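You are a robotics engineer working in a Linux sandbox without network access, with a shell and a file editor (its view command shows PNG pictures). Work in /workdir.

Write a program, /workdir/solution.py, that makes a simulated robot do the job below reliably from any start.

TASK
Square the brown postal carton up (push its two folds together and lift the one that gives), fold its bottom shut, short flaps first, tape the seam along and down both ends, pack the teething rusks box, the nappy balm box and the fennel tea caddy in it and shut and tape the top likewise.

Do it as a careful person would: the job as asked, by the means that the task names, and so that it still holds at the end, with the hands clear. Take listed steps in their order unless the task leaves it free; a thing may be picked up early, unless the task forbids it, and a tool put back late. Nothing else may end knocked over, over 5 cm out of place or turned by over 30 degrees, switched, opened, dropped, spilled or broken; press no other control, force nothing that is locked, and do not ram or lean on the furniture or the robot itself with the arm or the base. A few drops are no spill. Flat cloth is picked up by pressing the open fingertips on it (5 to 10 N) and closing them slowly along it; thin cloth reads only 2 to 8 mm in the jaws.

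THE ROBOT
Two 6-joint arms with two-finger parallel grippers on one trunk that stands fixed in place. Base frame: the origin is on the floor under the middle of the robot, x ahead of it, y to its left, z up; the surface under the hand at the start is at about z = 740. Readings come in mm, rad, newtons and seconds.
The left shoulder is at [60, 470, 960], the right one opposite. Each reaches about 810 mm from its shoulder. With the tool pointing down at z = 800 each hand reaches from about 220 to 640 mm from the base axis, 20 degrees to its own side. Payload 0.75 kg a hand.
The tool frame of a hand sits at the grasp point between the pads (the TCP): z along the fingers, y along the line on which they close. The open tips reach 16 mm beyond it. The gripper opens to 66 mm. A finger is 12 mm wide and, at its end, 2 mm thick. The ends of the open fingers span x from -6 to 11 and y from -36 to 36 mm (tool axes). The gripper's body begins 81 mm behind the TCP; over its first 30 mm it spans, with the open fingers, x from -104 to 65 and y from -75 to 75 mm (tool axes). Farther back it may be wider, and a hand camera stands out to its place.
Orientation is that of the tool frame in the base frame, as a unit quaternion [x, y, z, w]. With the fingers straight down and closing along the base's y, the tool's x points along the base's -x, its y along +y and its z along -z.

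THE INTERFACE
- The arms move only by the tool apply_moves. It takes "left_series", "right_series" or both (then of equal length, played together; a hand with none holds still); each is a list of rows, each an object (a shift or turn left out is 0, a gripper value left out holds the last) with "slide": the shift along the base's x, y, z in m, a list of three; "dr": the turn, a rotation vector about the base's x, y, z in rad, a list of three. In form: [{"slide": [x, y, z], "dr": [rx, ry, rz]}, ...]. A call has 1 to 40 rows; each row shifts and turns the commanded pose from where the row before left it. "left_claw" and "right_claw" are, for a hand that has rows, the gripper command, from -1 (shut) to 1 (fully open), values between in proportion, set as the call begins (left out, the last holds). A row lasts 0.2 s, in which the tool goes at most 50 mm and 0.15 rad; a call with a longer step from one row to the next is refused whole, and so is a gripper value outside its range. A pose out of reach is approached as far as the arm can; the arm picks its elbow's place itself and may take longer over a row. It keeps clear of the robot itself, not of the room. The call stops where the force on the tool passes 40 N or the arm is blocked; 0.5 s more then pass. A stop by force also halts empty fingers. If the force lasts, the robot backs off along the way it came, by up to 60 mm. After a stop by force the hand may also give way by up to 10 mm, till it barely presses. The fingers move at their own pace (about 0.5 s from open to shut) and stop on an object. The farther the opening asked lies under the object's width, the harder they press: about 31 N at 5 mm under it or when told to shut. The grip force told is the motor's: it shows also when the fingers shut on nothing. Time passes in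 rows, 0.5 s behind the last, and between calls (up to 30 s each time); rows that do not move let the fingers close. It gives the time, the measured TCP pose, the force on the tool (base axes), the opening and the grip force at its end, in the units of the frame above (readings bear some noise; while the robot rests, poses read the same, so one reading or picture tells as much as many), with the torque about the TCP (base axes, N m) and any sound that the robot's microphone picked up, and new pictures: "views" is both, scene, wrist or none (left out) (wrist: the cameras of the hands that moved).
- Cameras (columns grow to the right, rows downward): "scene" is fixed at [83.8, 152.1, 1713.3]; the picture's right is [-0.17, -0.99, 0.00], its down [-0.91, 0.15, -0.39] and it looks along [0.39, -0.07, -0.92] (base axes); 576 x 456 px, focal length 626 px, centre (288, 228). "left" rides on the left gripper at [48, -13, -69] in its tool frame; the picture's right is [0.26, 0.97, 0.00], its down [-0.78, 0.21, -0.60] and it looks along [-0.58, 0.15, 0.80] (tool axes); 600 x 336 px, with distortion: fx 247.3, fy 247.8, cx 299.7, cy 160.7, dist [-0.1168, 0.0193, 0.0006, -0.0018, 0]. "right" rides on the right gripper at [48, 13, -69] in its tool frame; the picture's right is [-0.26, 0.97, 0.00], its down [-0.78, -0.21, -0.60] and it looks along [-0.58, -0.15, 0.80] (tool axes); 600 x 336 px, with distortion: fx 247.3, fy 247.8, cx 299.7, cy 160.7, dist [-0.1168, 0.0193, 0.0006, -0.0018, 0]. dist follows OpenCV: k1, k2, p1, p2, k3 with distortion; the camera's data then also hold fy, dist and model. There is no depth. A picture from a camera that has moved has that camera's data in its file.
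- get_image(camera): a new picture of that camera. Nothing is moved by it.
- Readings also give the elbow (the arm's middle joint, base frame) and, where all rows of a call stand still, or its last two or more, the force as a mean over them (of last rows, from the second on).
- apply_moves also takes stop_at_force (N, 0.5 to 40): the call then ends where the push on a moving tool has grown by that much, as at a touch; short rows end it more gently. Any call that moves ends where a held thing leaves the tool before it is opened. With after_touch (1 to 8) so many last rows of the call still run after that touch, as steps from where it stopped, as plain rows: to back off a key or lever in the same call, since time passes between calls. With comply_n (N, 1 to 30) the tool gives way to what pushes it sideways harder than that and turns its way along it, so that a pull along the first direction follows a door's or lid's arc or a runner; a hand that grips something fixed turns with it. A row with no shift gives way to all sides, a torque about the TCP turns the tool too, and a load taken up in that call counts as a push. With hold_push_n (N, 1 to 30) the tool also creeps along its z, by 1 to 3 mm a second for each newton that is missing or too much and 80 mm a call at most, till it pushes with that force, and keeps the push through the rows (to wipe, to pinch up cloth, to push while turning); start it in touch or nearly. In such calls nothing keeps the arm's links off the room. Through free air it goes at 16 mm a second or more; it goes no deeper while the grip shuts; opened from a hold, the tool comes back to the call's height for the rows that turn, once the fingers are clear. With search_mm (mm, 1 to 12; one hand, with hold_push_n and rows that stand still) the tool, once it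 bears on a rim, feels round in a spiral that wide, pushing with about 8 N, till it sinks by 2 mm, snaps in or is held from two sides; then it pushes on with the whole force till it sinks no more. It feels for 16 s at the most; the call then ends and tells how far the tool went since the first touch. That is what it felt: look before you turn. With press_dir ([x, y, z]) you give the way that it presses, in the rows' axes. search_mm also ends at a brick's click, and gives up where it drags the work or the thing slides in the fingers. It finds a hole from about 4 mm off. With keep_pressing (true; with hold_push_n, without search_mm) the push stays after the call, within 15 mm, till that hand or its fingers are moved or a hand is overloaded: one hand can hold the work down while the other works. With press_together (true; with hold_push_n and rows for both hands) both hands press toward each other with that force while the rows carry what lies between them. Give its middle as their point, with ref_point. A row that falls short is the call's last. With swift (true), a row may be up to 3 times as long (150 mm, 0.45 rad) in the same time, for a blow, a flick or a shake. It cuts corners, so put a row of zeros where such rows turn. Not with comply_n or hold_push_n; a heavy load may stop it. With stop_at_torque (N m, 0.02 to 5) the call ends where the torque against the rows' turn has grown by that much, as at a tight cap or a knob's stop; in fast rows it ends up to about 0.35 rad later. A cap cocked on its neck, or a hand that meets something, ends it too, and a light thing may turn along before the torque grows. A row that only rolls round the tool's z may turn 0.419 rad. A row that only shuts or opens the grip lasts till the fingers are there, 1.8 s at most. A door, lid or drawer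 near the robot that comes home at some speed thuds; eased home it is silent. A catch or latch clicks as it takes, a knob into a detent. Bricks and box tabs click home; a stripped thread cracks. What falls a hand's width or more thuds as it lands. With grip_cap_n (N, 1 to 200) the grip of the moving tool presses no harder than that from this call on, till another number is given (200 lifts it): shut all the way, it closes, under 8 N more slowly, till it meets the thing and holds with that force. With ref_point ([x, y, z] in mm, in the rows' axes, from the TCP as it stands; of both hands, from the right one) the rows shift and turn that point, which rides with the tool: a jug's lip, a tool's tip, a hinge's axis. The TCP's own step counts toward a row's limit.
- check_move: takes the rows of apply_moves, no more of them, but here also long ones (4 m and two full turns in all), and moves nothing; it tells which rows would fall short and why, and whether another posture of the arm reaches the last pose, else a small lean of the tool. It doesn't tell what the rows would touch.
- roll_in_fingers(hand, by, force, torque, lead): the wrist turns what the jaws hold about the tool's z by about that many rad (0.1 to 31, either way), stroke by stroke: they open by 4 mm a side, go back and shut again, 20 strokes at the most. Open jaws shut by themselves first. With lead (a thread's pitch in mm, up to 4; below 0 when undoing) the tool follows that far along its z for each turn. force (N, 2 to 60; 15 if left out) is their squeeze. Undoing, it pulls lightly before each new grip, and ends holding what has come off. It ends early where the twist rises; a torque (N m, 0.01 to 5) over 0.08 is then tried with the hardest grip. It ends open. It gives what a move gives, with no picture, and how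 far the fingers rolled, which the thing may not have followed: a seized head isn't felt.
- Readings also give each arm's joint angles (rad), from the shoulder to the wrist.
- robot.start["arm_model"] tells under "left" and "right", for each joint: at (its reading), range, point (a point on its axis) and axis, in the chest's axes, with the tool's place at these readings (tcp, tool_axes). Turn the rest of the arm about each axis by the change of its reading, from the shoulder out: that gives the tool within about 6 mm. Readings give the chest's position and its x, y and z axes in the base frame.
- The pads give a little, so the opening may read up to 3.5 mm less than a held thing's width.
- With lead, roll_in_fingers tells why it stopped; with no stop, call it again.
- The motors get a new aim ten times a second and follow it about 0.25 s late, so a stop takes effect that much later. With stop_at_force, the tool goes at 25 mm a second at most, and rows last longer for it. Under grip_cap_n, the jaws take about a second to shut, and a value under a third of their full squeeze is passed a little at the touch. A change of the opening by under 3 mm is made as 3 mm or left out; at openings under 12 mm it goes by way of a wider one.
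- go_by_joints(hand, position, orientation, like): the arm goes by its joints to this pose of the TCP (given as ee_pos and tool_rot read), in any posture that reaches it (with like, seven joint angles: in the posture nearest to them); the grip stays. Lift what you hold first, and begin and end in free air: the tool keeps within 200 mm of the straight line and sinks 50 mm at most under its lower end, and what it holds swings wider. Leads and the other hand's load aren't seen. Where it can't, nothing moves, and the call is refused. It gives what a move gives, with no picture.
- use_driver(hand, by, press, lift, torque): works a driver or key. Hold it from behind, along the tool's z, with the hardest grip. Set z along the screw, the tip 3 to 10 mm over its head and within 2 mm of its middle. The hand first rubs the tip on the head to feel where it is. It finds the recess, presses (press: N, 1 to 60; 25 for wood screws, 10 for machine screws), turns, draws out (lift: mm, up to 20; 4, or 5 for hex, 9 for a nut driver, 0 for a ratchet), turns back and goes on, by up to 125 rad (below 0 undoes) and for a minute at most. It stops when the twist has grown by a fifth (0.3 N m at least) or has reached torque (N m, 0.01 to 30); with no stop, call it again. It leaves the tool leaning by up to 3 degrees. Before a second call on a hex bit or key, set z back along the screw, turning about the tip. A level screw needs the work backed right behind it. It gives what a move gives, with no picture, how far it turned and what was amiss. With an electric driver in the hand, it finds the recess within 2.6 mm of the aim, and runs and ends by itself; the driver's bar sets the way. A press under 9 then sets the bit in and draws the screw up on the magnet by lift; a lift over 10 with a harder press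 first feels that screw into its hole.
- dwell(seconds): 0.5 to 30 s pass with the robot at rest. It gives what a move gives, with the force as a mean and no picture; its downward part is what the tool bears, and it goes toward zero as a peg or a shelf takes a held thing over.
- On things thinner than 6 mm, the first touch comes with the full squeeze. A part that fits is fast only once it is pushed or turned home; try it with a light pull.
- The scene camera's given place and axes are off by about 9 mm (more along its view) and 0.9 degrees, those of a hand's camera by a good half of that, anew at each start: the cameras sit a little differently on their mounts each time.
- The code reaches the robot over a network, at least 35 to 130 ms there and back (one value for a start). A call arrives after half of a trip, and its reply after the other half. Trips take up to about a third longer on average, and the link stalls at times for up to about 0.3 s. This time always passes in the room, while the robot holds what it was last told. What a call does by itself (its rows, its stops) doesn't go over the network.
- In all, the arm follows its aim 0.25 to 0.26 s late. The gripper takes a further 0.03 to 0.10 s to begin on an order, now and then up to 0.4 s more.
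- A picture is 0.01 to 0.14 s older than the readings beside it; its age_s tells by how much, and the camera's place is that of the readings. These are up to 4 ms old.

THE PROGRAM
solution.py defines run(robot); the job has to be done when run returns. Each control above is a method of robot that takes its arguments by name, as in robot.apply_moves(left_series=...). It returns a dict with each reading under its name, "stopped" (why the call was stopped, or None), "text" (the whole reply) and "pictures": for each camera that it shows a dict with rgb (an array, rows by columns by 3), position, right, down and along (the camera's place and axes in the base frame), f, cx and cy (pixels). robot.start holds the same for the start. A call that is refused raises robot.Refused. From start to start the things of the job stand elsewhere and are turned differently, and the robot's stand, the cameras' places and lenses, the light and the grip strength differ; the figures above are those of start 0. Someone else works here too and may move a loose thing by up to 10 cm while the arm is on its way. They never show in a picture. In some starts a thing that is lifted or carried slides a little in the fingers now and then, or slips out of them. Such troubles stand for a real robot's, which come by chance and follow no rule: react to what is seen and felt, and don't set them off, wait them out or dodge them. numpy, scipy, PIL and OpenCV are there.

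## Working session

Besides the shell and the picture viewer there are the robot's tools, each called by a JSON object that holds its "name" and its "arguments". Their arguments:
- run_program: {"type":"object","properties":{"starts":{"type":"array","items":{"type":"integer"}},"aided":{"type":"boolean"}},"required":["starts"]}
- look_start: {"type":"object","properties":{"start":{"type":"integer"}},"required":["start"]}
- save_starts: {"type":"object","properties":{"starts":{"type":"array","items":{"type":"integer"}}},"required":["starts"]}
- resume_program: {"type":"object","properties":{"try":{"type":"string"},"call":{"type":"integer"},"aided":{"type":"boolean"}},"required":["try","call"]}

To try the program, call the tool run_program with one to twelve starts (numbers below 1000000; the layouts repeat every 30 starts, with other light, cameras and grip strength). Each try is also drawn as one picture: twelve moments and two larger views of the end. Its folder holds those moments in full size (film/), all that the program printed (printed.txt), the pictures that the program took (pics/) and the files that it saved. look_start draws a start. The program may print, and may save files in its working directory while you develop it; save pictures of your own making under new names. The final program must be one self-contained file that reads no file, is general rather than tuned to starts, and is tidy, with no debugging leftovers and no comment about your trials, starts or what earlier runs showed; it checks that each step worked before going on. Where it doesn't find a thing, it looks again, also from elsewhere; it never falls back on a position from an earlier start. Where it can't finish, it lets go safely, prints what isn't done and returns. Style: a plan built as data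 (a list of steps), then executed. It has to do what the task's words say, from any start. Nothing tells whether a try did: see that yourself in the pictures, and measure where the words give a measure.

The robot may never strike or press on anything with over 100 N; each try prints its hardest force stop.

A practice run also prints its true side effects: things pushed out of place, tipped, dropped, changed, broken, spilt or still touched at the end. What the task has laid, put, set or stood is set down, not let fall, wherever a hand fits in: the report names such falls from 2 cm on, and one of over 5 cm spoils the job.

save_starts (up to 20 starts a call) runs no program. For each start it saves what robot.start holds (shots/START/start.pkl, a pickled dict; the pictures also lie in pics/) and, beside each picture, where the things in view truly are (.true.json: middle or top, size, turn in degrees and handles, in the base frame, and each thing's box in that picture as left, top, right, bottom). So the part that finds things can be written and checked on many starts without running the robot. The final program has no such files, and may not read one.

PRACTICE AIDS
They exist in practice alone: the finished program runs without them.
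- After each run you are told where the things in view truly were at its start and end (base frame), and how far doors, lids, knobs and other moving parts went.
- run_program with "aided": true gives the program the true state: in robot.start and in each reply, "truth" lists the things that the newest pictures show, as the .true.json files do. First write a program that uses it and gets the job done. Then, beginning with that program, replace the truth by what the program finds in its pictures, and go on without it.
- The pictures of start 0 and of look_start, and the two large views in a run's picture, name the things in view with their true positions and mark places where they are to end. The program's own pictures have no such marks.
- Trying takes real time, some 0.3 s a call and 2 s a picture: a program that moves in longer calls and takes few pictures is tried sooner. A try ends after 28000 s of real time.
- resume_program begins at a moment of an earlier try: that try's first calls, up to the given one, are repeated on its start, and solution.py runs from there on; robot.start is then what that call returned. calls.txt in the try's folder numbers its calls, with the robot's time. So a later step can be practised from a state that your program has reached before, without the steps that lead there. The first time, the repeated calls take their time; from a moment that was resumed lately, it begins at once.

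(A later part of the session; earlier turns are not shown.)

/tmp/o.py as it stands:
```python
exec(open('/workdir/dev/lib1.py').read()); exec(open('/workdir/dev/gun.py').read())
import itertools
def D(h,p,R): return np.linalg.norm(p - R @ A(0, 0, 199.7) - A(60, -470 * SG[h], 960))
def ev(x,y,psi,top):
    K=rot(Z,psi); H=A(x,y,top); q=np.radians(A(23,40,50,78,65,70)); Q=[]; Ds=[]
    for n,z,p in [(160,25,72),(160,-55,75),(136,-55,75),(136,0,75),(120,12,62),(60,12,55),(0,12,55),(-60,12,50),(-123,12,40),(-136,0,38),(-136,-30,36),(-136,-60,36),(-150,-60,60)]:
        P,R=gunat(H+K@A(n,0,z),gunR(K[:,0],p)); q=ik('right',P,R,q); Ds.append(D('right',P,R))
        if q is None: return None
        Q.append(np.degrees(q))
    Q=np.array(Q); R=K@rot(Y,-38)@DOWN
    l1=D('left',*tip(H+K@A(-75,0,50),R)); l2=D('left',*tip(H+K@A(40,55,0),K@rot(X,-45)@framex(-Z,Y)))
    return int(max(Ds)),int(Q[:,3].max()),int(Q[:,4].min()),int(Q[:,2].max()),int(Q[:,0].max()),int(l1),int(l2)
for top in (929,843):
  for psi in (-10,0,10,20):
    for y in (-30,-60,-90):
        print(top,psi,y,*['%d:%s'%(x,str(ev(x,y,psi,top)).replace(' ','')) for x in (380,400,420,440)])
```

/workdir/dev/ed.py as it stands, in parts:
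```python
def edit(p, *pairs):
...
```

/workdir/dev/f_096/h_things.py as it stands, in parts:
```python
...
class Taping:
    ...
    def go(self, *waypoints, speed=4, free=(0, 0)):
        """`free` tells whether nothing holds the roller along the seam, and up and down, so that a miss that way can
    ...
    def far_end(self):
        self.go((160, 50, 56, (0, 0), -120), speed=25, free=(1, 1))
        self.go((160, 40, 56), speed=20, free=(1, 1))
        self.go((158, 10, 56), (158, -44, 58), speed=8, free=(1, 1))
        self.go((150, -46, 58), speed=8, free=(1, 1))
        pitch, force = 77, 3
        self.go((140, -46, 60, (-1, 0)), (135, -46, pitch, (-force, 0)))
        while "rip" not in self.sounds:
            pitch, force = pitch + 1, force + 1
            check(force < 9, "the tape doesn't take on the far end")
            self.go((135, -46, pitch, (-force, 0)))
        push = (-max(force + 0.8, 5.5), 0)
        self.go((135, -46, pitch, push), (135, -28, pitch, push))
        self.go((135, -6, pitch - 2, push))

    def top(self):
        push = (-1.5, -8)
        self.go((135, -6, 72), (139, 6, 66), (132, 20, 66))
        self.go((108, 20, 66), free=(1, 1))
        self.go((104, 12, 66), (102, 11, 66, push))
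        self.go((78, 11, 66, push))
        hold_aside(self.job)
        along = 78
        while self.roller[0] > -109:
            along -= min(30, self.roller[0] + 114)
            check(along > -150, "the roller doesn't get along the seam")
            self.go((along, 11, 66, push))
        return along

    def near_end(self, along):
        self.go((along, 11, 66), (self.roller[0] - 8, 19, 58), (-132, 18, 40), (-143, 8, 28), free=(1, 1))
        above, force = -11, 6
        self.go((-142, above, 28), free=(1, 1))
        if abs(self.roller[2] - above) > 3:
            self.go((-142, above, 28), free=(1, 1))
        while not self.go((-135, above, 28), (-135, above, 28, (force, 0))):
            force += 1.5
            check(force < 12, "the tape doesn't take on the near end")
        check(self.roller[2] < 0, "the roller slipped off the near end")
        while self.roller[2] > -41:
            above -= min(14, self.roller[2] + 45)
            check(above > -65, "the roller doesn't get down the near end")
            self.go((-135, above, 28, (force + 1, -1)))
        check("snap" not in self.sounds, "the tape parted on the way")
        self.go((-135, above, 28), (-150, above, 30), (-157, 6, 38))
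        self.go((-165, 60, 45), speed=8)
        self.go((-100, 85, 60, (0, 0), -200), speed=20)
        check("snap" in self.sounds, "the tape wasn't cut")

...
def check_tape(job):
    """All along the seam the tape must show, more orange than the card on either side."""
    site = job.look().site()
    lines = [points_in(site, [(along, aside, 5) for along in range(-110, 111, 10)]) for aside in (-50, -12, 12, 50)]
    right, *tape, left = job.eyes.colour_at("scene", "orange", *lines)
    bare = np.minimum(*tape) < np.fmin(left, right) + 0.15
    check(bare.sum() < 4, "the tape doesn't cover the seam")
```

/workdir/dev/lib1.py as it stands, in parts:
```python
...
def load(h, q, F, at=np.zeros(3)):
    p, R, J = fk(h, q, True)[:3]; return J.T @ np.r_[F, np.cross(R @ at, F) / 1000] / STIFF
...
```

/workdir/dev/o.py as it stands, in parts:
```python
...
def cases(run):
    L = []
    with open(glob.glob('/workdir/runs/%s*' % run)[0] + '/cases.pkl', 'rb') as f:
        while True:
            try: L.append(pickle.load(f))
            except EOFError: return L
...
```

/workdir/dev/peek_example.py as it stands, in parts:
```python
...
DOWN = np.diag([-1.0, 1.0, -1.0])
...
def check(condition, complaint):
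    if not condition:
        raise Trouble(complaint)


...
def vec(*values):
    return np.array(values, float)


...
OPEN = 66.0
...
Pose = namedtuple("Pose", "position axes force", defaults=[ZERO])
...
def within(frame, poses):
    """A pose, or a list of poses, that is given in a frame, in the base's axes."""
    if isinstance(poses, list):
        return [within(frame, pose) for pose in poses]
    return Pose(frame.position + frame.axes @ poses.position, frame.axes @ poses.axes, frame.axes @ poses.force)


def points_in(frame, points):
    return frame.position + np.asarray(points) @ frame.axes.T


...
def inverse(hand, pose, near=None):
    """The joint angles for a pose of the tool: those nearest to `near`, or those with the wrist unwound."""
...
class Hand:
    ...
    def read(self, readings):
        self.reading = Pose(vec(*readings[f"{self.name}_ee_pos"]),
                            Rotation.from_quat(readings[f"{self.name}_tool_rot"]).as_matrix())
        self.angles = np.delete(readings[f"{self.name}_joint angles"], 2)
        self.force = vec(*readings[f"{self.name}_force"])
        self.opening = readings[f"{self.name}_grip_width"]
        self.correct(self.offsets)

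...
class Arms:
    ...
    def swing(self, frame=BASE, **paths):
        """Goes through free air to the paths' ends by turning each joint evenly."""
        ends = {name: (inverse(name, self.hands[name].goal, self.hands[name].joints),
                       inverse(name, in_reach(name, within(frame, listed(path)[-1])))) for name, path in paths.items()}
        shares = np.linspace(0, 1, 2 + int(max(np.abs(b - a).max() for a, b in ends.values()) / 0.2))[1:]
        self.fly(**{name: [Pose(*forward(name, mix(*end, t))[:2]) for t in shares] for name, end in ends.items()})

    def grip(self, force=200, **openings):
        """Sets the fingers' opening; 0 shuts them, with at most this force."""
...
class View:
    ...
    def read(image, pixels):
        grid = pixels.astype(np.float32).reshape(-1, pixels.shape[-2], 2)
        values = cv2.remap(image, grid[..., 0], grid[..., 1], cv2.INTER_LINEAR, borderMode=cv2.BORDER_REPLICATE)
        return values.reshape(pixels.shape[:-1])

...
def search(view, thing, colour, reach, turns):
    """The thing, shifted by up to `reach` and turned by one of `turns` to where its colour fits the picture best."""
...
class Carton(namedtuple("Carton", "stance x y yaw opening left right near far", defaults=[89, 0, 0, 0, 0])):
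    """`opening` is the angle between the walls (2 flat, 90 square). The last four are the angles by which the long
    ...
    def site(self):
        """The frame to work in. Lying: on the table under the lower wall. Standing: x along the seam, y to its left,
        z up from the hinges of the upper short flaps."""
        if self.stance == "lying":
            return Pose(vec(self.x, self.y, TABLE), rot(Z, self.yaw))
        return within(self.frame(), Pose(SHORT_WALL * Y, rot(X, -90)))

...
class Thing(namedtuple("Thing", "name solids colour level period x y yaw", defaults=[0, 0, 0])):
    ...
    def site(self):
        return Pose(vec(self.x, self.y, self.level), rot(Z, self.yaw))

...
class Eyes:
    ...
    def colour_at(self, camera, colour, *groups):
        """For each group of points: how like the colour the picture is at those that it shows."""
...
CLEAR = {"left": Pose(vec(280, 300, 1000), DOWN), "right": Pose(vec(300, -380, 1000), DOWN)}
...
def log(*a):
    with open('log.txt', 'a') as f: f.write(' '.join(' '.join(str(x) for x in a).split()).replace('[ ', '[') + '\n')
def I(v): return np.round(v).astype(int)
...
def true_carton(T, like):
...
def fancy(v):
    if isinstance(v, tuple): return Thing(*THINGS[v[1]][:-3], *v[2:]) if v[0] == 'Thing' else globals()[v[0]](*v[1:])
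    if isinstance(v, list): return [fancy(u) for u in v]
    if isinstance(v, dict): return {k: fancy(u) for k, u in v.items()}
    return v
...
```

View /workdir/pics/a.png

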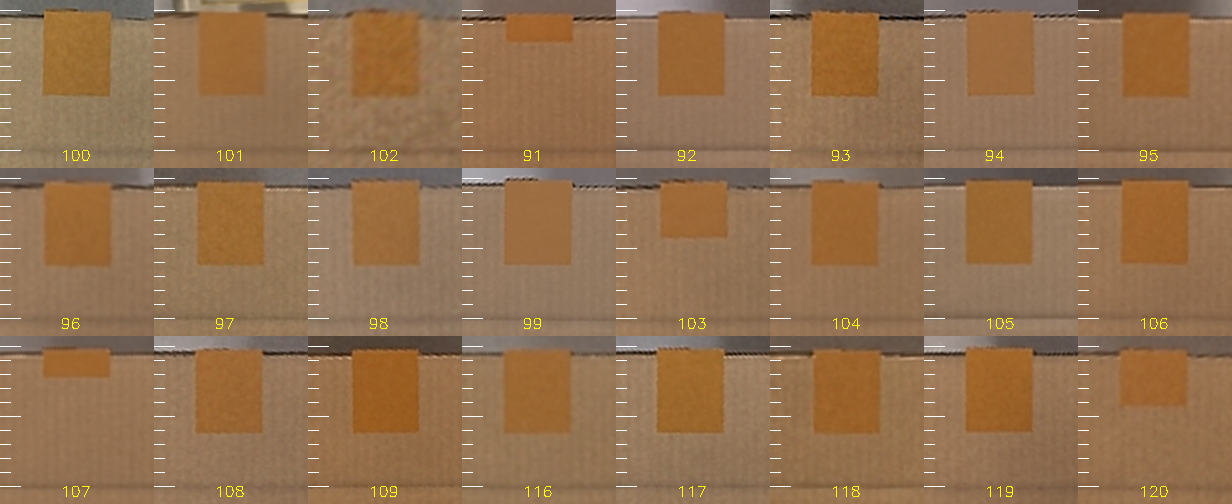

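```bash
cd /workdir && cat > dev/near2.py <<'EOF'
exec(open('/workdir/dev/o.py').read())
for run in sys.argv[1:]:
    L = [l for l in open(glob.glob('/workdir/runs/%s*' % run)[0] + '/log.txt') if ' T [' in l]
    T = {int(l.split()[0]): l.strip() for l in L}
    c0 = None
    for c in cases(run):
        if c['kind'] != 'held' or c['n'] not in T: continue
        l = T[c['n']]
        if not re.search(r'T \[-1(43|42|35) ', l): c0 = None; continue
        t = true_carton(c['T'], fancy(c['args'])[0]); c0 = c0 or t
        d = c0.site().axes.T @ (t.site().position - c0.site().position)
        R = c['readings']
        print(run[-3:], l[:95].ljust(95), 'c', I(d[:2]), '%.1f' % (t.yaw - c0.yaw), 'Fr', I(c0.site().axes.T @ vec(*R['right_force'])), 'Fl', I(c0.site().axes.T @ vec(*R['left_force'])), 'g', R['right_grasp_force'])
EOF
python3 dev/near2.py 096_start107 096_start103 095_start102 096_start117 096_start120; sed -n 1,3p runs/096_start107/calls.txt | cut -c1-200; grep -n "^24[0-9]" runs/096_start107/calls.txt | cut -c1-200
```

```text
107 239 T [-143 8 28] > [-141 -1 8] p28 e [1 0 4] M0.3 w22 D198                                     c [0 0] 0.0 Fr [ 1 -1  1] Fl [-1  0 24] g 29.0
107 243 T [-142 -11 28] > [-142 0 -14] p28 e [0 1 5] M0.4 w22 D187                                  c [0 0] 0.1 Fr [ 0 -1  1] Fl [ 0  0 24] g 28.9
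107 247 T [-135 -11 28] (6, 0) > [-136 -1 -16] p28 e [1 -1 4] M0.7 w23 D186 rip                     c [0 0] 0.1 Fr [-3  1 -2] Fl [-1 -1 23] g 28.9
107 251 T [-135 -25 28] (7, -1) > [-135 -3 -35] p29 e [1 -1 4] M0.6 w23 D179                        c [0 0] 0.1 Fr [-4  0  2] Fl [ 1 -1 23] g 29.4
107 255 T [-135 -39 28] (7, -1) > [-136 -5 -50] p30 e [2 0 4] M0.7 w23 D174                         c [0 0] 0.1 Fr [-5  1  4] Fl [ 0  0 24] g 29.6
107 567 T [-143 8 28] > [-145 1 12] p28 e [1 2 3] M0.3 w22 D145                                     c [0 0] 0.0 Fr [0 0 4] Fl [ 1 -2 22] g 29.1
107 571 T [-142 -11 28] > [-142 1 -13] p28 e [2 1 6] M0.3 w22 D141                                  c [0 0] 0.0 Fr [2 1 3] Fl [ 0 -2 21] g 29.3
107 575 T [-142 -11 28] > [-145 2 -15] p28 e [3 1 6] M0.3 w22 D141                                  c [0 0] 0.0 Fr [ 1  0 -1] Fl [ 1 -2 22] g 28.8
107 579 T [-135 -11 28] (6, 0) > [-136 -5 -22] p30 e [2 1 6] M0.9 w24 D145 rip                      c [0 0] 0.0 Fr [-6 -6  4] Fl [ 1 -3 21] g 28.9
107 583 T [-135 -25 28] (7, -1) > [-137 -5 -41] p32 e [5 1 6] M0.8 w24 D147                         c [0 0] 0.0 Fr [-9 -4  3] Fl [ 1 -3 22] g 28.9
107 587 T [-135 -35 28] (7, -1) > [-137 -4 -51] p32 e [5 2 6] M0.8 w24 D148 rip                     c [0 0] 0.0 Fr [-9 -3  5] Fl [ 2 -2 22] g 29.2
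103 242 T [-143 8 28] > [-148 3 4] p29 e [1 -1 6] M0.4 w22 D194                                     c [0 0] 0.0 Fr [0 1 1] Fl [ 1 -1 25] g 23.8
103 246 T [-142 -11 28] > [-143 1 -20] p30 e [2 0 6] M0.3 w22 D180                                  c [0 0] 0.0 Fr [-1  0  2] Fl [ 1  0 25] g 24.3
103 250 T [-135 -11 28] (6, 0) > [-135 -2 -22] p31 e [2 -2 5] M0.7 w24 D181                         c [0 0] 0.1 Fr [-2  0  3] Fl [ 0 -1 26] g 24.4
103 254 T [-135 -11 28] (7.5, 0) > [-136 -3 -29] p33 e [2 -1 5] M0.9 w25 D181 rip                   c [0 0] 0.1 Fr [-4  0  3] Fl [ 1  0 25] g 24.3
103 258 T [-135 -25 28] (8.5, -1) > [-135 -5 -47] p34 e [2 -1 4] M0.6 w25 D176                      c [0 0] 0.1 Fr [0 3 1] Fl [ 1 -2 24] g 24.2
103 538 T [-143 8 28] > [-144 1 6] p29 e [1 0 2] M0.3 w22 D153                                      c [0 0] 0.0 Fr [1 1 3] Fl [ 2 -6 21] g 23.8
103 542 T [-142 -11 28] > [-142 2 -12] p28 e [0 0 3] M0.3 w22 D146                                  c [0 0] 0.0 Fr [2 2 4] Fl [ 2 -5 22] g 23.8
103 546 T [-135 -11 28] (6, 0) > [-136 -4 -22] p32 e [0 -2 4] M0.8 w24 D149 rip                     c [0 0] 0.0 Fr [-6 -6  3] Fl [ 3 -6 21] g 23.8
103 550 T [-135 -25 28] (7, -1) > [-136 -5 -39] p33 e [0 2 2] M0.8 w24 D149                         c [0 0] 0.0 Fr [-8 -5  3] Fl [ 3 -5 21] g 23.8
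103 554 T [-135 -33 28] (7, -1) > [-136 -4 -49] p34 e [1 1 3] M0.8 w24 D150                         c [0 0] 0.0 Fr [-8 -4  4] Fl [ 2 -5 22] g 24.5
102 248 T [-143 8 28] > [-147 5 0] p31 e [-4 -3 8] M0.3 w22 D197                                    c [0 0] 0.0 Fr [ 1 -3  2] Fl [ 0 -1 25] g 21.9
102 252 T [-142 -11 28] > [-138 4 -21] p30 e [-1 -1 4] M0.3 w22 D185                                c [0 0] 0.0 Fr [-1  1  2] Fl [ 1 -1 25] g 22.4
102 256 T [-142 -11 28] > [-142 -1 -16] p30 e [-1 -2 5] M0.4 w22 D183                               c [0 0] 0.0 Fr [ 4  9 -9] Fl [ 0 -2 25] g 21.7
102 260 T [-135 -11 28] (6, 0) > [-135 -3 -26] p33 e [-2 -2 6] M0.7 w25 D184                        c [0 0] 0.0 Fr [-2  2 -1] Fl [ 2 -3 24] g 21.6
102 264 T [-135 -11 28] (7.5, 0) > [-136 -3 -32] p35 e [-3 -3 7] M0.8 w26 D185                      c [0 0] -0.0 Fr [-3  0  3] Fl [ 1 -2 25] g 21.6
102 268 T [-135 -11 28] (9.0, 0) > [-136 1 -34] p35 e [-2 -4 6] M0.9 w27 D188 rip                   c [0 0] -0.0 Fr [-2  1 -1] Fl [ 1 -1 25] g 22.1
102 272 T [-135 -25 28] (10.0, -1) > [-137 -2 -52] p37 e [0 -2 6] M0.8 w27 D182 rip                 c [0 0] -0.0 Fr [-5  1  2] Fl [ 1 -1 25] g 22.1
102 560 T [-143 8 28] > [-142 2 5] p29 e [0 1 2] M0.3 w22 D147                                      c [0 0] 0.0 Fr [1 0 3] Fl [ 2 -5 22] g 21.9
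102 564 T [-142 -11 28] > [-143 1 -14] p29 e [0 2 4] M0.3 w22 D141                                  c [0 0] -0.0 Fr [1 1 4] Fl [ 2 -5 21] g 22.4
102 568 T [-135 -11 28] (6, 0) > [-138 -5 -26] p34 e [-1 -1 5] M0.8 w25 D144                        c [0 0] -0.0 Fr [-4 -5  1] Fl [ 2 -5 22] g 21.9
102 572 T [-135 -11 28] (7.5, 0) > [-138 -5 -28] p35 e [0 1 4] M0.8 w26 D148                        c [0 0] -0.0 Fr [-5 -4  2] Fl [ 2 -4 23] g 22.1
102 576 T [-135 -11 28] (9.0, 0) > [-137 -6 -32] p37 e [0 1 4] M1.0 w27 D149 rip                    c [0 0] 0.0 Fr [-5 -5  3] Fl [ 2 -4 22] g 22.2
102 580 T [-135 -25 28] (10.0, -1) > [-137 -6 -49] p37 e [1 1 4] M0.8 w27 D150 rip                  c [0 0] 0.0 Fr [-7 -3  3] Fl [ 3 -4 22] g 22.0
117 240 T [-143 8 28] > [-145 -1 5] p28 e [0 -2 2] M0.3 w22 D183                                    c [0 0] 0.0 Fr [1 0 2] Fl [ 1 -1 25] g 33.0
117 244 T [-142 -11 28] > [-144 3 -11] p28 e [2 -2 3] M0.3 w22 D174                                 c [0 0] -0.0 Fr [-1  0  1] Fl [ 1  0 25] g 32.8
117 248 T [-135 -11 28] (6, 0) > [-136 2 -14] p29 e [2 0 3] M0.9 w23 D176 rip                       c [0 0] -0.1 Fr [-4  0  2] Fl [ 1  0 23] g 33.1
117 252 T [-135 -25 28] (7, -1) > [-136 -4 -33] p30 e [2 0 3] M0.9 w23 D170 rip                     c [0 0] 0.0 Fr [-7  1  2] Fl [ 1 -2 24] g 32.9
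117 256 T [-135 -39 28] (7, -1) > [-135 -4 -47] p30 e [1 0 2] M0.8 w23 D165 rip                     c [0 0] 0.1 Fr [-4  0  3] Fl [ 1 -2 25] g 33.1
117 532 T [-143 8 28] > [-136 3 3] p28 e [-1 0 1] M0.3 w22 D146                                     c [0 0] 0.0 Fr [ 1 -1  3] Fl [ 1 -3 21] g 32.5
117 536 T [-142 -11 28] > [-142 1 -13] p28 e [2 1 3] M0.3 w22 D141                                  c [0 0] -0.0 Fr [3 0 4] Fl [ 1 -3 21] g 32.7
117 540 T [-135 -11 28] (6, 0) > [-136 0 -16] p30 e [2 0 1] M1.0 w23 D144 rip                       c [0 0] -0.0 Fr [-7 -6  3] Fl [ 1 -3 22] g 32.8
117 544 T [-135 -25 28] (7, -1) > [-135 -2 -32] p31 e [2 -1 0] M1.0 w23 D145 rip                    c [0 0] -0.0 Fr [-5 -3  0] Fl [ 1 -4 21] g 33.4
117 548 T [-135 -38 28] (7, -1) > [-136 -5 -50] p32 e [2 0 1] M1.1 w23 D146 rip                     c [0 0] -0.0 Fr [-10  -2   5] Fl [ 1 -3 23] g 33.1
120 246 T [-143 8 28] > [-141 -1 7] p28 e [-2 0 6] M0.3 w22 D192                                    c [0 0] 0.0 Fr [ 0 -1  1] Fl [ 1 -1 26] g 25.7
120 250 T [-142 -11 28] > [-142 2 -16] p28 e [0 -1 7] M0.3 w22 D181                                 c [0 0] 0.0 Fr [-1  0  3] Fl [ 1 -1 25] g 25.7
120 254 T [-135 -11 28] (6, 0) > [-134 -3 -24] p31 e [-3 0 6] M0.8 w24 D181 rip                     c [0 0] 0.0 Fr [-2  0  3] Fl [ 2 -2 26] g 26.2
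120 258 T [-135 -25 28] (7, -1) > [-137 -7 -46] p33 e [1 1 8] M0.7 w24 D175                         c [0 0] 0.0 Fr [-5  2  2] Fl [ 2 -1 25] g 26.2
120 262 T [-135 -31 28] (7, -1) > [-136 -6 -53] p33 e [0 0 7] M0.7 w24 D175                         c [0 0] -0.0 Fr [-5 -2  2] Fl [ 0  0 26] g 25.9
120 542 T [-143 8 28] > [-144 -1 -1] p29 e [0 2 6] M0.3 w22 D150                                    c [0 0] 0.0 Fr [1 1 3] Fl [ 2 -3 22] g 26.1
120 546 T [-142 -11 28] > [-143 2 -17] p29 e [0 0 6] M0.3 w22 D148                                  c [0 0] 0.0 Fr [0 1 4] Fl [ 2 -3 21] g 25.7
120 550 T [-135 -11 28] (6, 0) > [-136 -6 -27] p33 e [-1 1 7] M0.9 w24 D153 rip                     c [0 0] 0.1 Fr [-7 -5  2] Fl [ 2 -3 22] g 25.9
120 554 T [-135 -25 28] (7, -1) > [-136 -8 -46] p35 e [0 0 6] M0.8 w24 D155 rip                     c [0 0] 0.1 Fr [-9 -3  3] Fl [ 1 -4 21] g 25.3
120 558 T [-135 -30 28] (7, -1) > [-136 -6 -52] p35 e [0 2 5] M0.8 w25 D159                         c [0 0] 0.1 Fr [-9 -4  3] Fl [ 2 -3 21] g 25.7
1 4.0 s apply_moves
2 4.1 s get_image
3 4.2 s get_image
240:240 482.9 s apply_moves
241:241 483.0 s get_image
242:242 483.1 s get_image
243:243 483.2 s get_image
244:244 487.4 s apply_moves
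245:245 487.4 s get_image
246:246 487.6 s get_image
247:247 487.6 s get_image
248:248 491.4 s apply_moves
249:249 491.5 s get_image
```

```bash
cd /workdir && python3 - <<'EOF'
import cv2, glob, numpy as np
im=cv2.imread('runs/096_start107/film/11_1153s.png'); print(im.shape)
c=im[0:220,40:290]
M=cv2.getRotationMatrix2D((125,110),-38,1); 
big=cv2.resize(c,None,fx=4,fy=4,interpolation=cv2.INTER_CUBIC); M=cv2.getRotationMatrix2D((500,440),-38,1)
cv2.imwrite('pics/a.png',cv2.warpAffine(big,M,(1000,880))[100:760])
EOF
```

```text
(400, 640, 3)
```

View /workdir/pics/a.png

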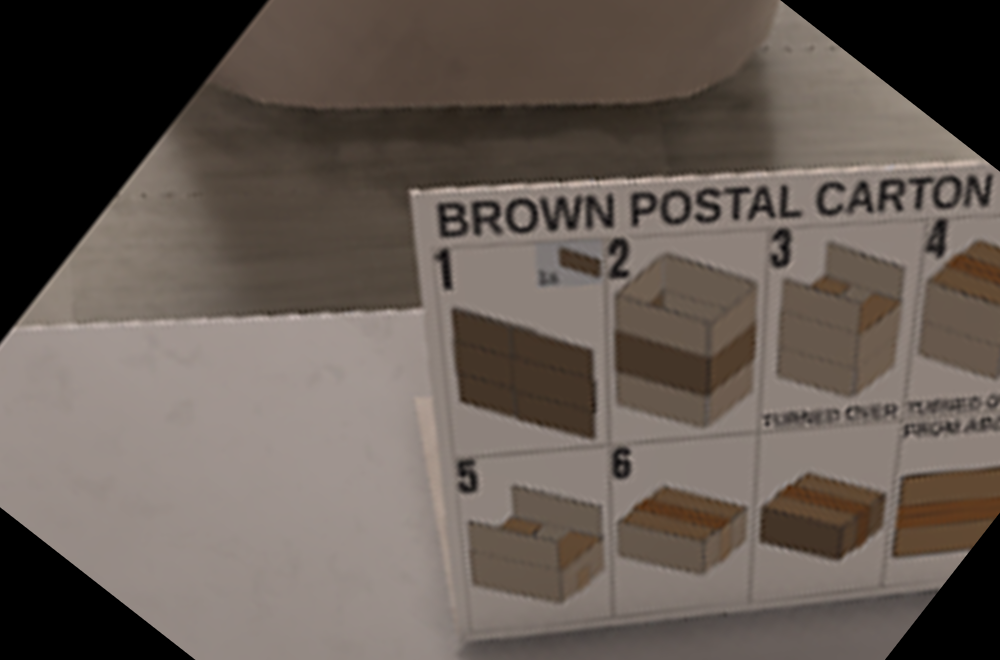

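```bash
cd /workdir && cat > dev/far.py <<'EOF'
import sys, glob, re, os, pickle
for d in sorted(sum((glob.glob('/workdir/runs/%s*' % a) for a in sys.argv[1:]), [])):
    out = []; cur = None
    for l in open(d + '/log.txt'):
        m = re.match(r'(\d+) T \[(-?\d+) (-?\d+) (-?\d+)\](.*?)> \[(-?\d+) (-?\d+) (-?\d+)\] p(-?\d+).* M(\S+) w\d+ D\d+ ?(.*)', l)
        if not m: continue
        n, a, b, p, push, x, y, z, pit, M, snd = m.groups()
        if a == '160' and b == '50': cur = []; out.append(cur)
        s = '*' * snd.count('rip') + ('SNAP' if 'snap' in snd else '')
        if a == '135': cur.append('z%s%s' % (z, s))
        elif b == '11': cur.append('%s%s' % (x, s))
        elif s and int(a) > 0: cur.append('(%s %s %s)' % (a, b, s))
    for c in out: print(os.path.basename(d)[:3], os.path.basename(d)[9:], ' '.join(c))
EOF
python3 dev/far.py 095 096; python3 - <<'EOF'
import glob,pickle
G=[]
for d in sorted(glob.glob('/workdir/runs/0[89]*')):
    try:
        with open(d+'/cases.pkl','rb') as f:
            while True:
                c=pickle.load(f)
                if c['kind']=='held': G.append((round(c['readings']['right_grasp_force']),d[14:])); break
    except Exception: pass
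G=sorted(set(G)); print(G[:14], G[-4:], len(G))
EOF
```

```text
095 100 z-44* z-29* z4* 103* 80* 47* 20** -12* -41** -69* -100** -119
095 100 z-45* z-31* z-8* 97* 74** 44* 12* -18* -47** -73* -104* -118*
095 101 z-48* z-29* z-9* 104* 82** 49* 20** -9* -39** -68* -99** -119
095 101 z-48* z-33* z-10* 105* 84* 55** 24* -7** -36* -67* -96* -118*
095 102 z-50 z-49 z-49 z-50* z-34* z-11* 103* 88* 57** 29* 0** -30* -60** -87* -116*
095 102 z-49 z-50 z-50 z-51* z-36* z-12 103* 88* 59* 27* -3* -32** -59* -89* -118*
095 91 z-43 z-44 z-43* z-24* z-7* 103* 82* 57** 26* -6* -32* -65** -92* -115*
095 91 z-45 z-45 z-46* z-31* z-8 105* 85* 57** 27* -2** -35* -64** -94* -117*
095 92 z-46* z-30* z-8* 101* 80** 49* 22* -9** -38** -68* -96* -115*
095 92 z-46* z-32* z-8* 102* 79* 51** 20* -9** -37* -67** -100* -115*
095 93 z-50* z-34* z-10* 99* 77* 48* 19** -12* -40** -69* -102** -117
095 93 z-46* z-30* z-7* 103* 82* 54** 22* -8** -40* -69** -97* -118*
095 94 z-47 z-48* z-31* z-9* 106* 88* 60** 28* -1* -31* -59** -90* -114*
095 94 z-46 z-46 z-47* z-32* z-8* 104* 85* 59* 28* -3* -33** -62* -94** -119*
095 95 z-45* z-29* z-6* 101* 75** 44* 19** -12* -44** -75* -102** -115
095 95 z-47* z-33* z-10* 104* 79** 49* 19** -11* -41** -71* -100** -115
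095 96 z-49* z-34* z-10* 102* 80* 52* 18** -10* -40** -68* -99* -115
095 96 z-49* z-33* z-10* 106* 84* 56* 23* -6** -36* -66** -97* -115*
095 97 z-47* z-34* z-9* 105* 83** 50* 20** -9* -37** -68* -98** -117
095 97 z-45* z-33* z-10* 106* 87* 58* 26** -4* -36* -62* -94** -118*
095 98 z-47* z-31* z-7* 104* 82** 51* 22* -5** -39** -66* -96* -116*
095 98 z-47* z-32* z-8* 104* 81* 54** 21* -11** -41* -68** -98* -116*
095 99 z-48* z-29* z-8* 99* 72* 44* 15** -17* -45** -75* -104** -113
095 99 z-46* z-28* z-9* 104* 81* 50** 23* -8** -38* -68* -101* -116*
096 103 z-48 z-47* z-25* z-9* 102* 84* 58** 27* -1** -30* -62** -94* -114*
096 103 z-48 z-48* z-35* z-10* 106* 87* 55* 26** -2* -33** -65* -92** -119*
096 104 z-47* z-31* z-8* 105* 80* 51* 20** -9* -37** -69* -100** -118
096 104 z-46* z-31* z-11* 102* 77* 49** 22* -10** -39* -69** -98* -119*
096 105 z-44* z-28* z-7* 100* 78* 48* 20** -10* -42** -73* -103** -114
096 105 z-46* z-31* z-10* 99* 79* 51** 18* -12** -41* -69** -101* -114*
096 106 z-49* z-33* z-15* 104* 87* 57** 25* -4** -33* -63** -93* -115*
096 106 z-50* z-35* z-13* 109* 92* 62* 32** 4* -29** -57* -85** -113*
096 107 z-45* z-29* z-10* 103* 83* 56* 23* -5** -34* -61* -94* -118*
096 107 z-47* z-32* z-10* 101* 82* 53** 20* -9** -39* -68* -102* -114*
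096 108 z-45* z-29* z-7* 104* 79** 51* 21** -10* -40** -69* -98** -114
096 108 z-47* z-32* z-11* 105* 80* 52** 20* -11* -38* -69** -99* -120*
096 109 z-50 z-49 z-49* z-33* z-11* 106* 87* 58** 30* 0** -32* -63** -89* -172*
096 109 z-48 z-47 z-48* z-33* z-10 106* 86* 59* 28** -3** -29* -62* -92** -117*
096 116 z-47* z-32* z-8* 106* 86* 55** 26* -4** -33* -62** -91* -116*
096 116 z-50* z-36* z-14 108* 86* 54** 27* -6* -35* -64** -93* -114*
096 117 z-45* z-27* z-7* 101* 74* 47* 19** -13* -43* -70* -104** -115
096 117 z-47* z-32* z-11* 105* 80* 53** 22* -8** -39* -68** -100* -118*
096 118 z-49* z-31* z-9* 103* 79** 49* 18** -10* -39** -72* -100** -118
096 118 z-49* z-34* z-11* 103* 80* 53** 19* -9** -42* -71** -98* -116*
096 119 z-45 z-45* z-29* z-2* 103* 84* 54* 25* -3** -36* -64** -98* -112
096 119 z-46 z-45* z-33* z-8* 104* 88* 56** 30* 0* -31** -62* -92** -113*
096 120 z-47 z-46* z-32* z-9* 106* 85* 55** 29* -3** -30* -61** -91* -113*
096 120 z-50 z-51* z-35* z-12 107* 93* 66* 36** 6* -22* -53** -85* -111**
[(20, '083_start44'), (21, '080_start35'), (21, '082_start38'), (21, '091_start77'), (21, '095_start91'), (21, '095_start94'), (22, '083_start45'), (22, '089_start62'), (22, '095_start102'), (24, '082_start32'), (24, '083_start46'), (24, '096_start103'), (25, '080_start49'), (25, '091_start76')] [(33, '096_start117'), (34, '080_start30'), (34, '090_start63'), (34, '095_start101')] 66
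```

```bash
cd /workdir && grep " T \[" runs/096_start109/log.txt | sed -n '5,27p' | cut -c1-100; echo; grep " T \[135" runs/096_start120/log.txt runs/095_start102/log.txt | cut -d: -f2 | cut -c1-100; grep -n "=====" runs/095_start102/log.txt | sed -n '10,11p;21,22p'
```

```text
174 T [135 -46 77] (-3, 0) > [136 0 -50] p77 e [-3 1 2] M-0.6 w22 D546
178 T [135 -46 78] (-4, 0) > [135 1 -49] p78 e [-1 0 2] M-0.7 w23 D554
182 T [135 -46 79] (-5, 0) > [136 2 -49] p78 e [-3 -1 1] M-0.7 w24 D560 rip
186 T [135 -28 79] (-5.8, 0) > [135 2 -33] p78 e [0 1 0] M-0.7 w24 D566 rip
190 T [135 -6 77] (-5.8, 0) > [133 0 -11] p77 e [1 -2 1] M-0.7 w25 D564 rip
194 T [132 20 66] > [136 3 15] p66 e [-2 -1 3] M0.2 w22 D521
198 T [108 20 66] > [111 2 14] p66 e [0 -3 3] M0.2 w22 D502
202 T [102 11 66] (-1.5, -8) > [106 0 9] p63 e [-1 0 3] M-0.6 w23 D495 rip
206 T [78 11 66] (-1.5, -8) > [87 -4 9] p63 e [1 0 2] M-0.6 w23 D474 rip
213 T [48 11 66] (-1.5, -8) > [58 -8 9] p62 e [1 1 2] M-0.5 w23 D448 rip, rip
217 T [18 11 66] (-1.5, -8) > [30 -3 10] p61 e [0 0 2] M-0.6 w23 D423 rip
221 T [-12 11 66] (-1.5, -8) > [0 -1 10] p61 e [2 -2 2] M-0.6 w23 D399 rip, rip
225 T [-42 11 66] (-1.5, -8) > [-32 3 10] p61 e [4 -3 2] M-0.5 w23 D374 rip
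229 T [-72 11 66] (-1.5, -8) > [-63 1 10] p61 e [5 -3 2] M-0.5 w23 D350 rip, rip
233 T [-102 11 66] (-1.5, -8) > [-89 1 10] p60 e [2 -2 1] M-0.6 w24 D327 rip
237 T [-129 11 66] (-1.5, -8) > [-172 1 -11] p75 e [2 -1 4] M0.3 w22 D304 rip
242 T [-143 8 28] > [-150 10 1] p30 e [2 -1 0] M0.3 w22 D184
246 T [-142 -11 28] > [-147 6 -13] p29 e [4 -3 1] M0.3 w22 D176
250 T [-135 -11 28] (6, 0) > [-135 0 -15] p30 e [2 -3 0] M0.8 w24 D176
254 T [-135 -11 28] (7.5, 0) > [-136 1 -21] p31 e [4 -3 3] M0.9 w25 D179 rip
258 T [-135 -25 28] (8.5, -1) > [-136 0 -38] p32 e [4 -4 2] M0.8 w25 D173 rip
262 T [-135 -33 28] (8.5, -1) > [-136 -2 -46] p32 e [5 -2 1] M0.8 w25 D172 rip
266 T [-157 6 38] > [-187 9 -15] p48 e [6 0 1] M0.3 w25 D220

182 T [135 -46 77] (-3, 0) > [137 3 -47] p78 e [0 -2 0] M-0.6 w22 D553
186 T [135 -46 78] (-4, 0) > [134 4 -46] p79 e [4 -4 0] M-0.7 w23 D557 rip
190 T [135 -28 78] (-5.5, 0) > [134 5 -32] p78 e [3 -3 1] M-0.8 w24 D564 rip
194 T [135 -6 76] (-5.5, 0) > [134 2 -9] p76 e [1 1 1] M-0.7 w24 D565 rip
478 T [135 -46 77] (-3, 0) > [135 2 -50] p77 e [1 -2 2] M-0.6 w22 D545
482 T [135 -46 78] (-4, 0) > [135 4 -51] p78 e [0 -3 2] M-0.6 w23 D549 rip
486 T [135 -28 78] (-5.5, 0) > [133 8 -35] p78 e [1 -5 2] M-0.7 w24 D553 rip
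490 T [135 -6 76] (-5.5, 0) > [134 8 -12] p75 e [1 -4 1] M-0.5 w24 D548
176 T [135 -46 77] (-3, 0) > [134 2 -50] p77 e [0 0 3] M-0.6 w22 D545
180 T [135 -46 78] (-4, 0) > [134 1 -49] p78 e [0 1 3] M-0.5 w23 D552
184 T [135 -46 79] (-5, 0) > [134 1 -49] p78 e [2 -1 2] M-0.6 w24 D559
188 T [135 -46 80] (-6, 0) > [135 1 -50] p79 e [1 -2 2] M-0.6 w25 D565 rip
192 T [135 -28 80] (-6.8, 0) > [136 2 -34] p78 e [1 -2 2] M-0.8 w26 D570 rip
196 T [135 -6 78] (-6.8, 0) > [136 2 -11] p76 e [0 -2 2] M-0.6 w26 D569 rip
488 T [135 -46 77] (-3, 0) > [134 5 -49] p77 e [1 -2 2] M-0.5 w22 D541
492 T [135 -46 78] (-4, 0) > [136 6 -50] p77 e [0 -3 2] M-0.6 w23 D546
496 T [135 -46 79] (-5, 0) > [134 6 -50] p78 e [1 -4 1] M-0.6 w24 D553
500 T [135 -46 80] (-6, 0) > [133 9 -51] p79 e [2 -6 1] M-0.7 w25 D556 rip
504 T [135 -28 80] (-6.8, 0) > [135 9 -36] p78 e [-2 -5 -4] M-0.7 w26 D559 rip
508 T [135 -6 78] (-6.8, 0) > [134 9 -12] p76 e [0 -5 -4] M-0.3 w26 D555
32:===== 9 tape_seam call 144 t340
70:===== 10 tip_over call 292 t559
110:===== 20 tape_seam call 456 t920
147:===== 21 stand_clear call 600 t1135
```

```bash
cd /workdir && python3 - <<'EOF'
exec(open('dev/ed.py').read())
edit('h_things.py',
'''        push = (-max(force + 0.8, 5.5), 0)
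        self.go((135, -46, pitch, push), (135, -28, pitch, push))
        self.go((135, -6, pitch - 2, push))
''','''        force = max(force + 0.8, 5.5)
        self.go((135, -46, pitch, (-force, 0)), (135, -28, pitch, (-force, 0)))
        for harder in (0, 1.5, 3):
            if self.go((135, -6, pitch - 2, (-force - harder, 0))):
                break
''',
'''        while self.roller[0] > -109:
            along -= min(30, self.roller[0] + 114)
''','''        while self.roller[0] > -105:
            along -= min(30, self.roller[0] + 110)
''',
'''        while self.roller[2] > -41:
            above -= min(14, self.roller[2] + 45)
            check(above > -65, "the roller doesn't get down the near end")
            self.go((-135, above, 28, (force + 1, -1)))
''','''        taped_to = self.roller[2]
        while self.roller[2] > -41 or taped_to > -36:
            above, force = above - np.clip(self.roller[2] + 43, -5, 13), force + 1.5
            check(force < 17, "the tape doesn't run down the near end")
            if self.go((-135, above, 28, (force, -1))):
                taped_to = self.roller[2]
''',
'''    check(bare.sum() < 4, "the tape doesn't cover the seam")''','''    check(bare.sum() < 4, "the tape doesn't cover the seam")
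    job.arms.grip(right=OPEN)
    job.arms.swing(site, right=Pose(vec(-165, -13, 100), DOWN))
    lines = [points_in(site, [(-123.5, aside, -down) for down in range(0, 71, 5)]) for aside in (-40, -12, 12, 40)]
    job.eyes.colour_at("right", "orange", *lines)''')
EOF
dev/B; python3 - <<'EOF'
exec(open('/workdir/dev/o.py').read())
for c in (Carton('upright',385,-70,13),Carton('inverted',385,-70,11)):
    p=within(c.site(),Pose(vec(-165,-13,100),DOWN)); print(p.position, np.degrees(inverse('right',p)))
EOF
```

```text
[ 227.2 -119.8  939.2] [ 64.5   9.4 101.5   0.   69.1  51.5]
[ 225.5 -114.2 1023.5] [65.1  6.6 88.7 -0.  84.7 54.1]
```

```bash
cd /workdir && python3 - <<'EOF'
exec(open('dev/ed.py').read())
edit('h_things.py','''    job.arms.swing(site, right=Pose(vec(-165, -13, 100), DOWN))
''','''    job.arms.swing(right=CLEAR["right"])
    job.arms.swing(site, right=Pose(vec(-165, -13, 100), DOWN))
''')
EOF
dev/B
```

```text
(no output)
```

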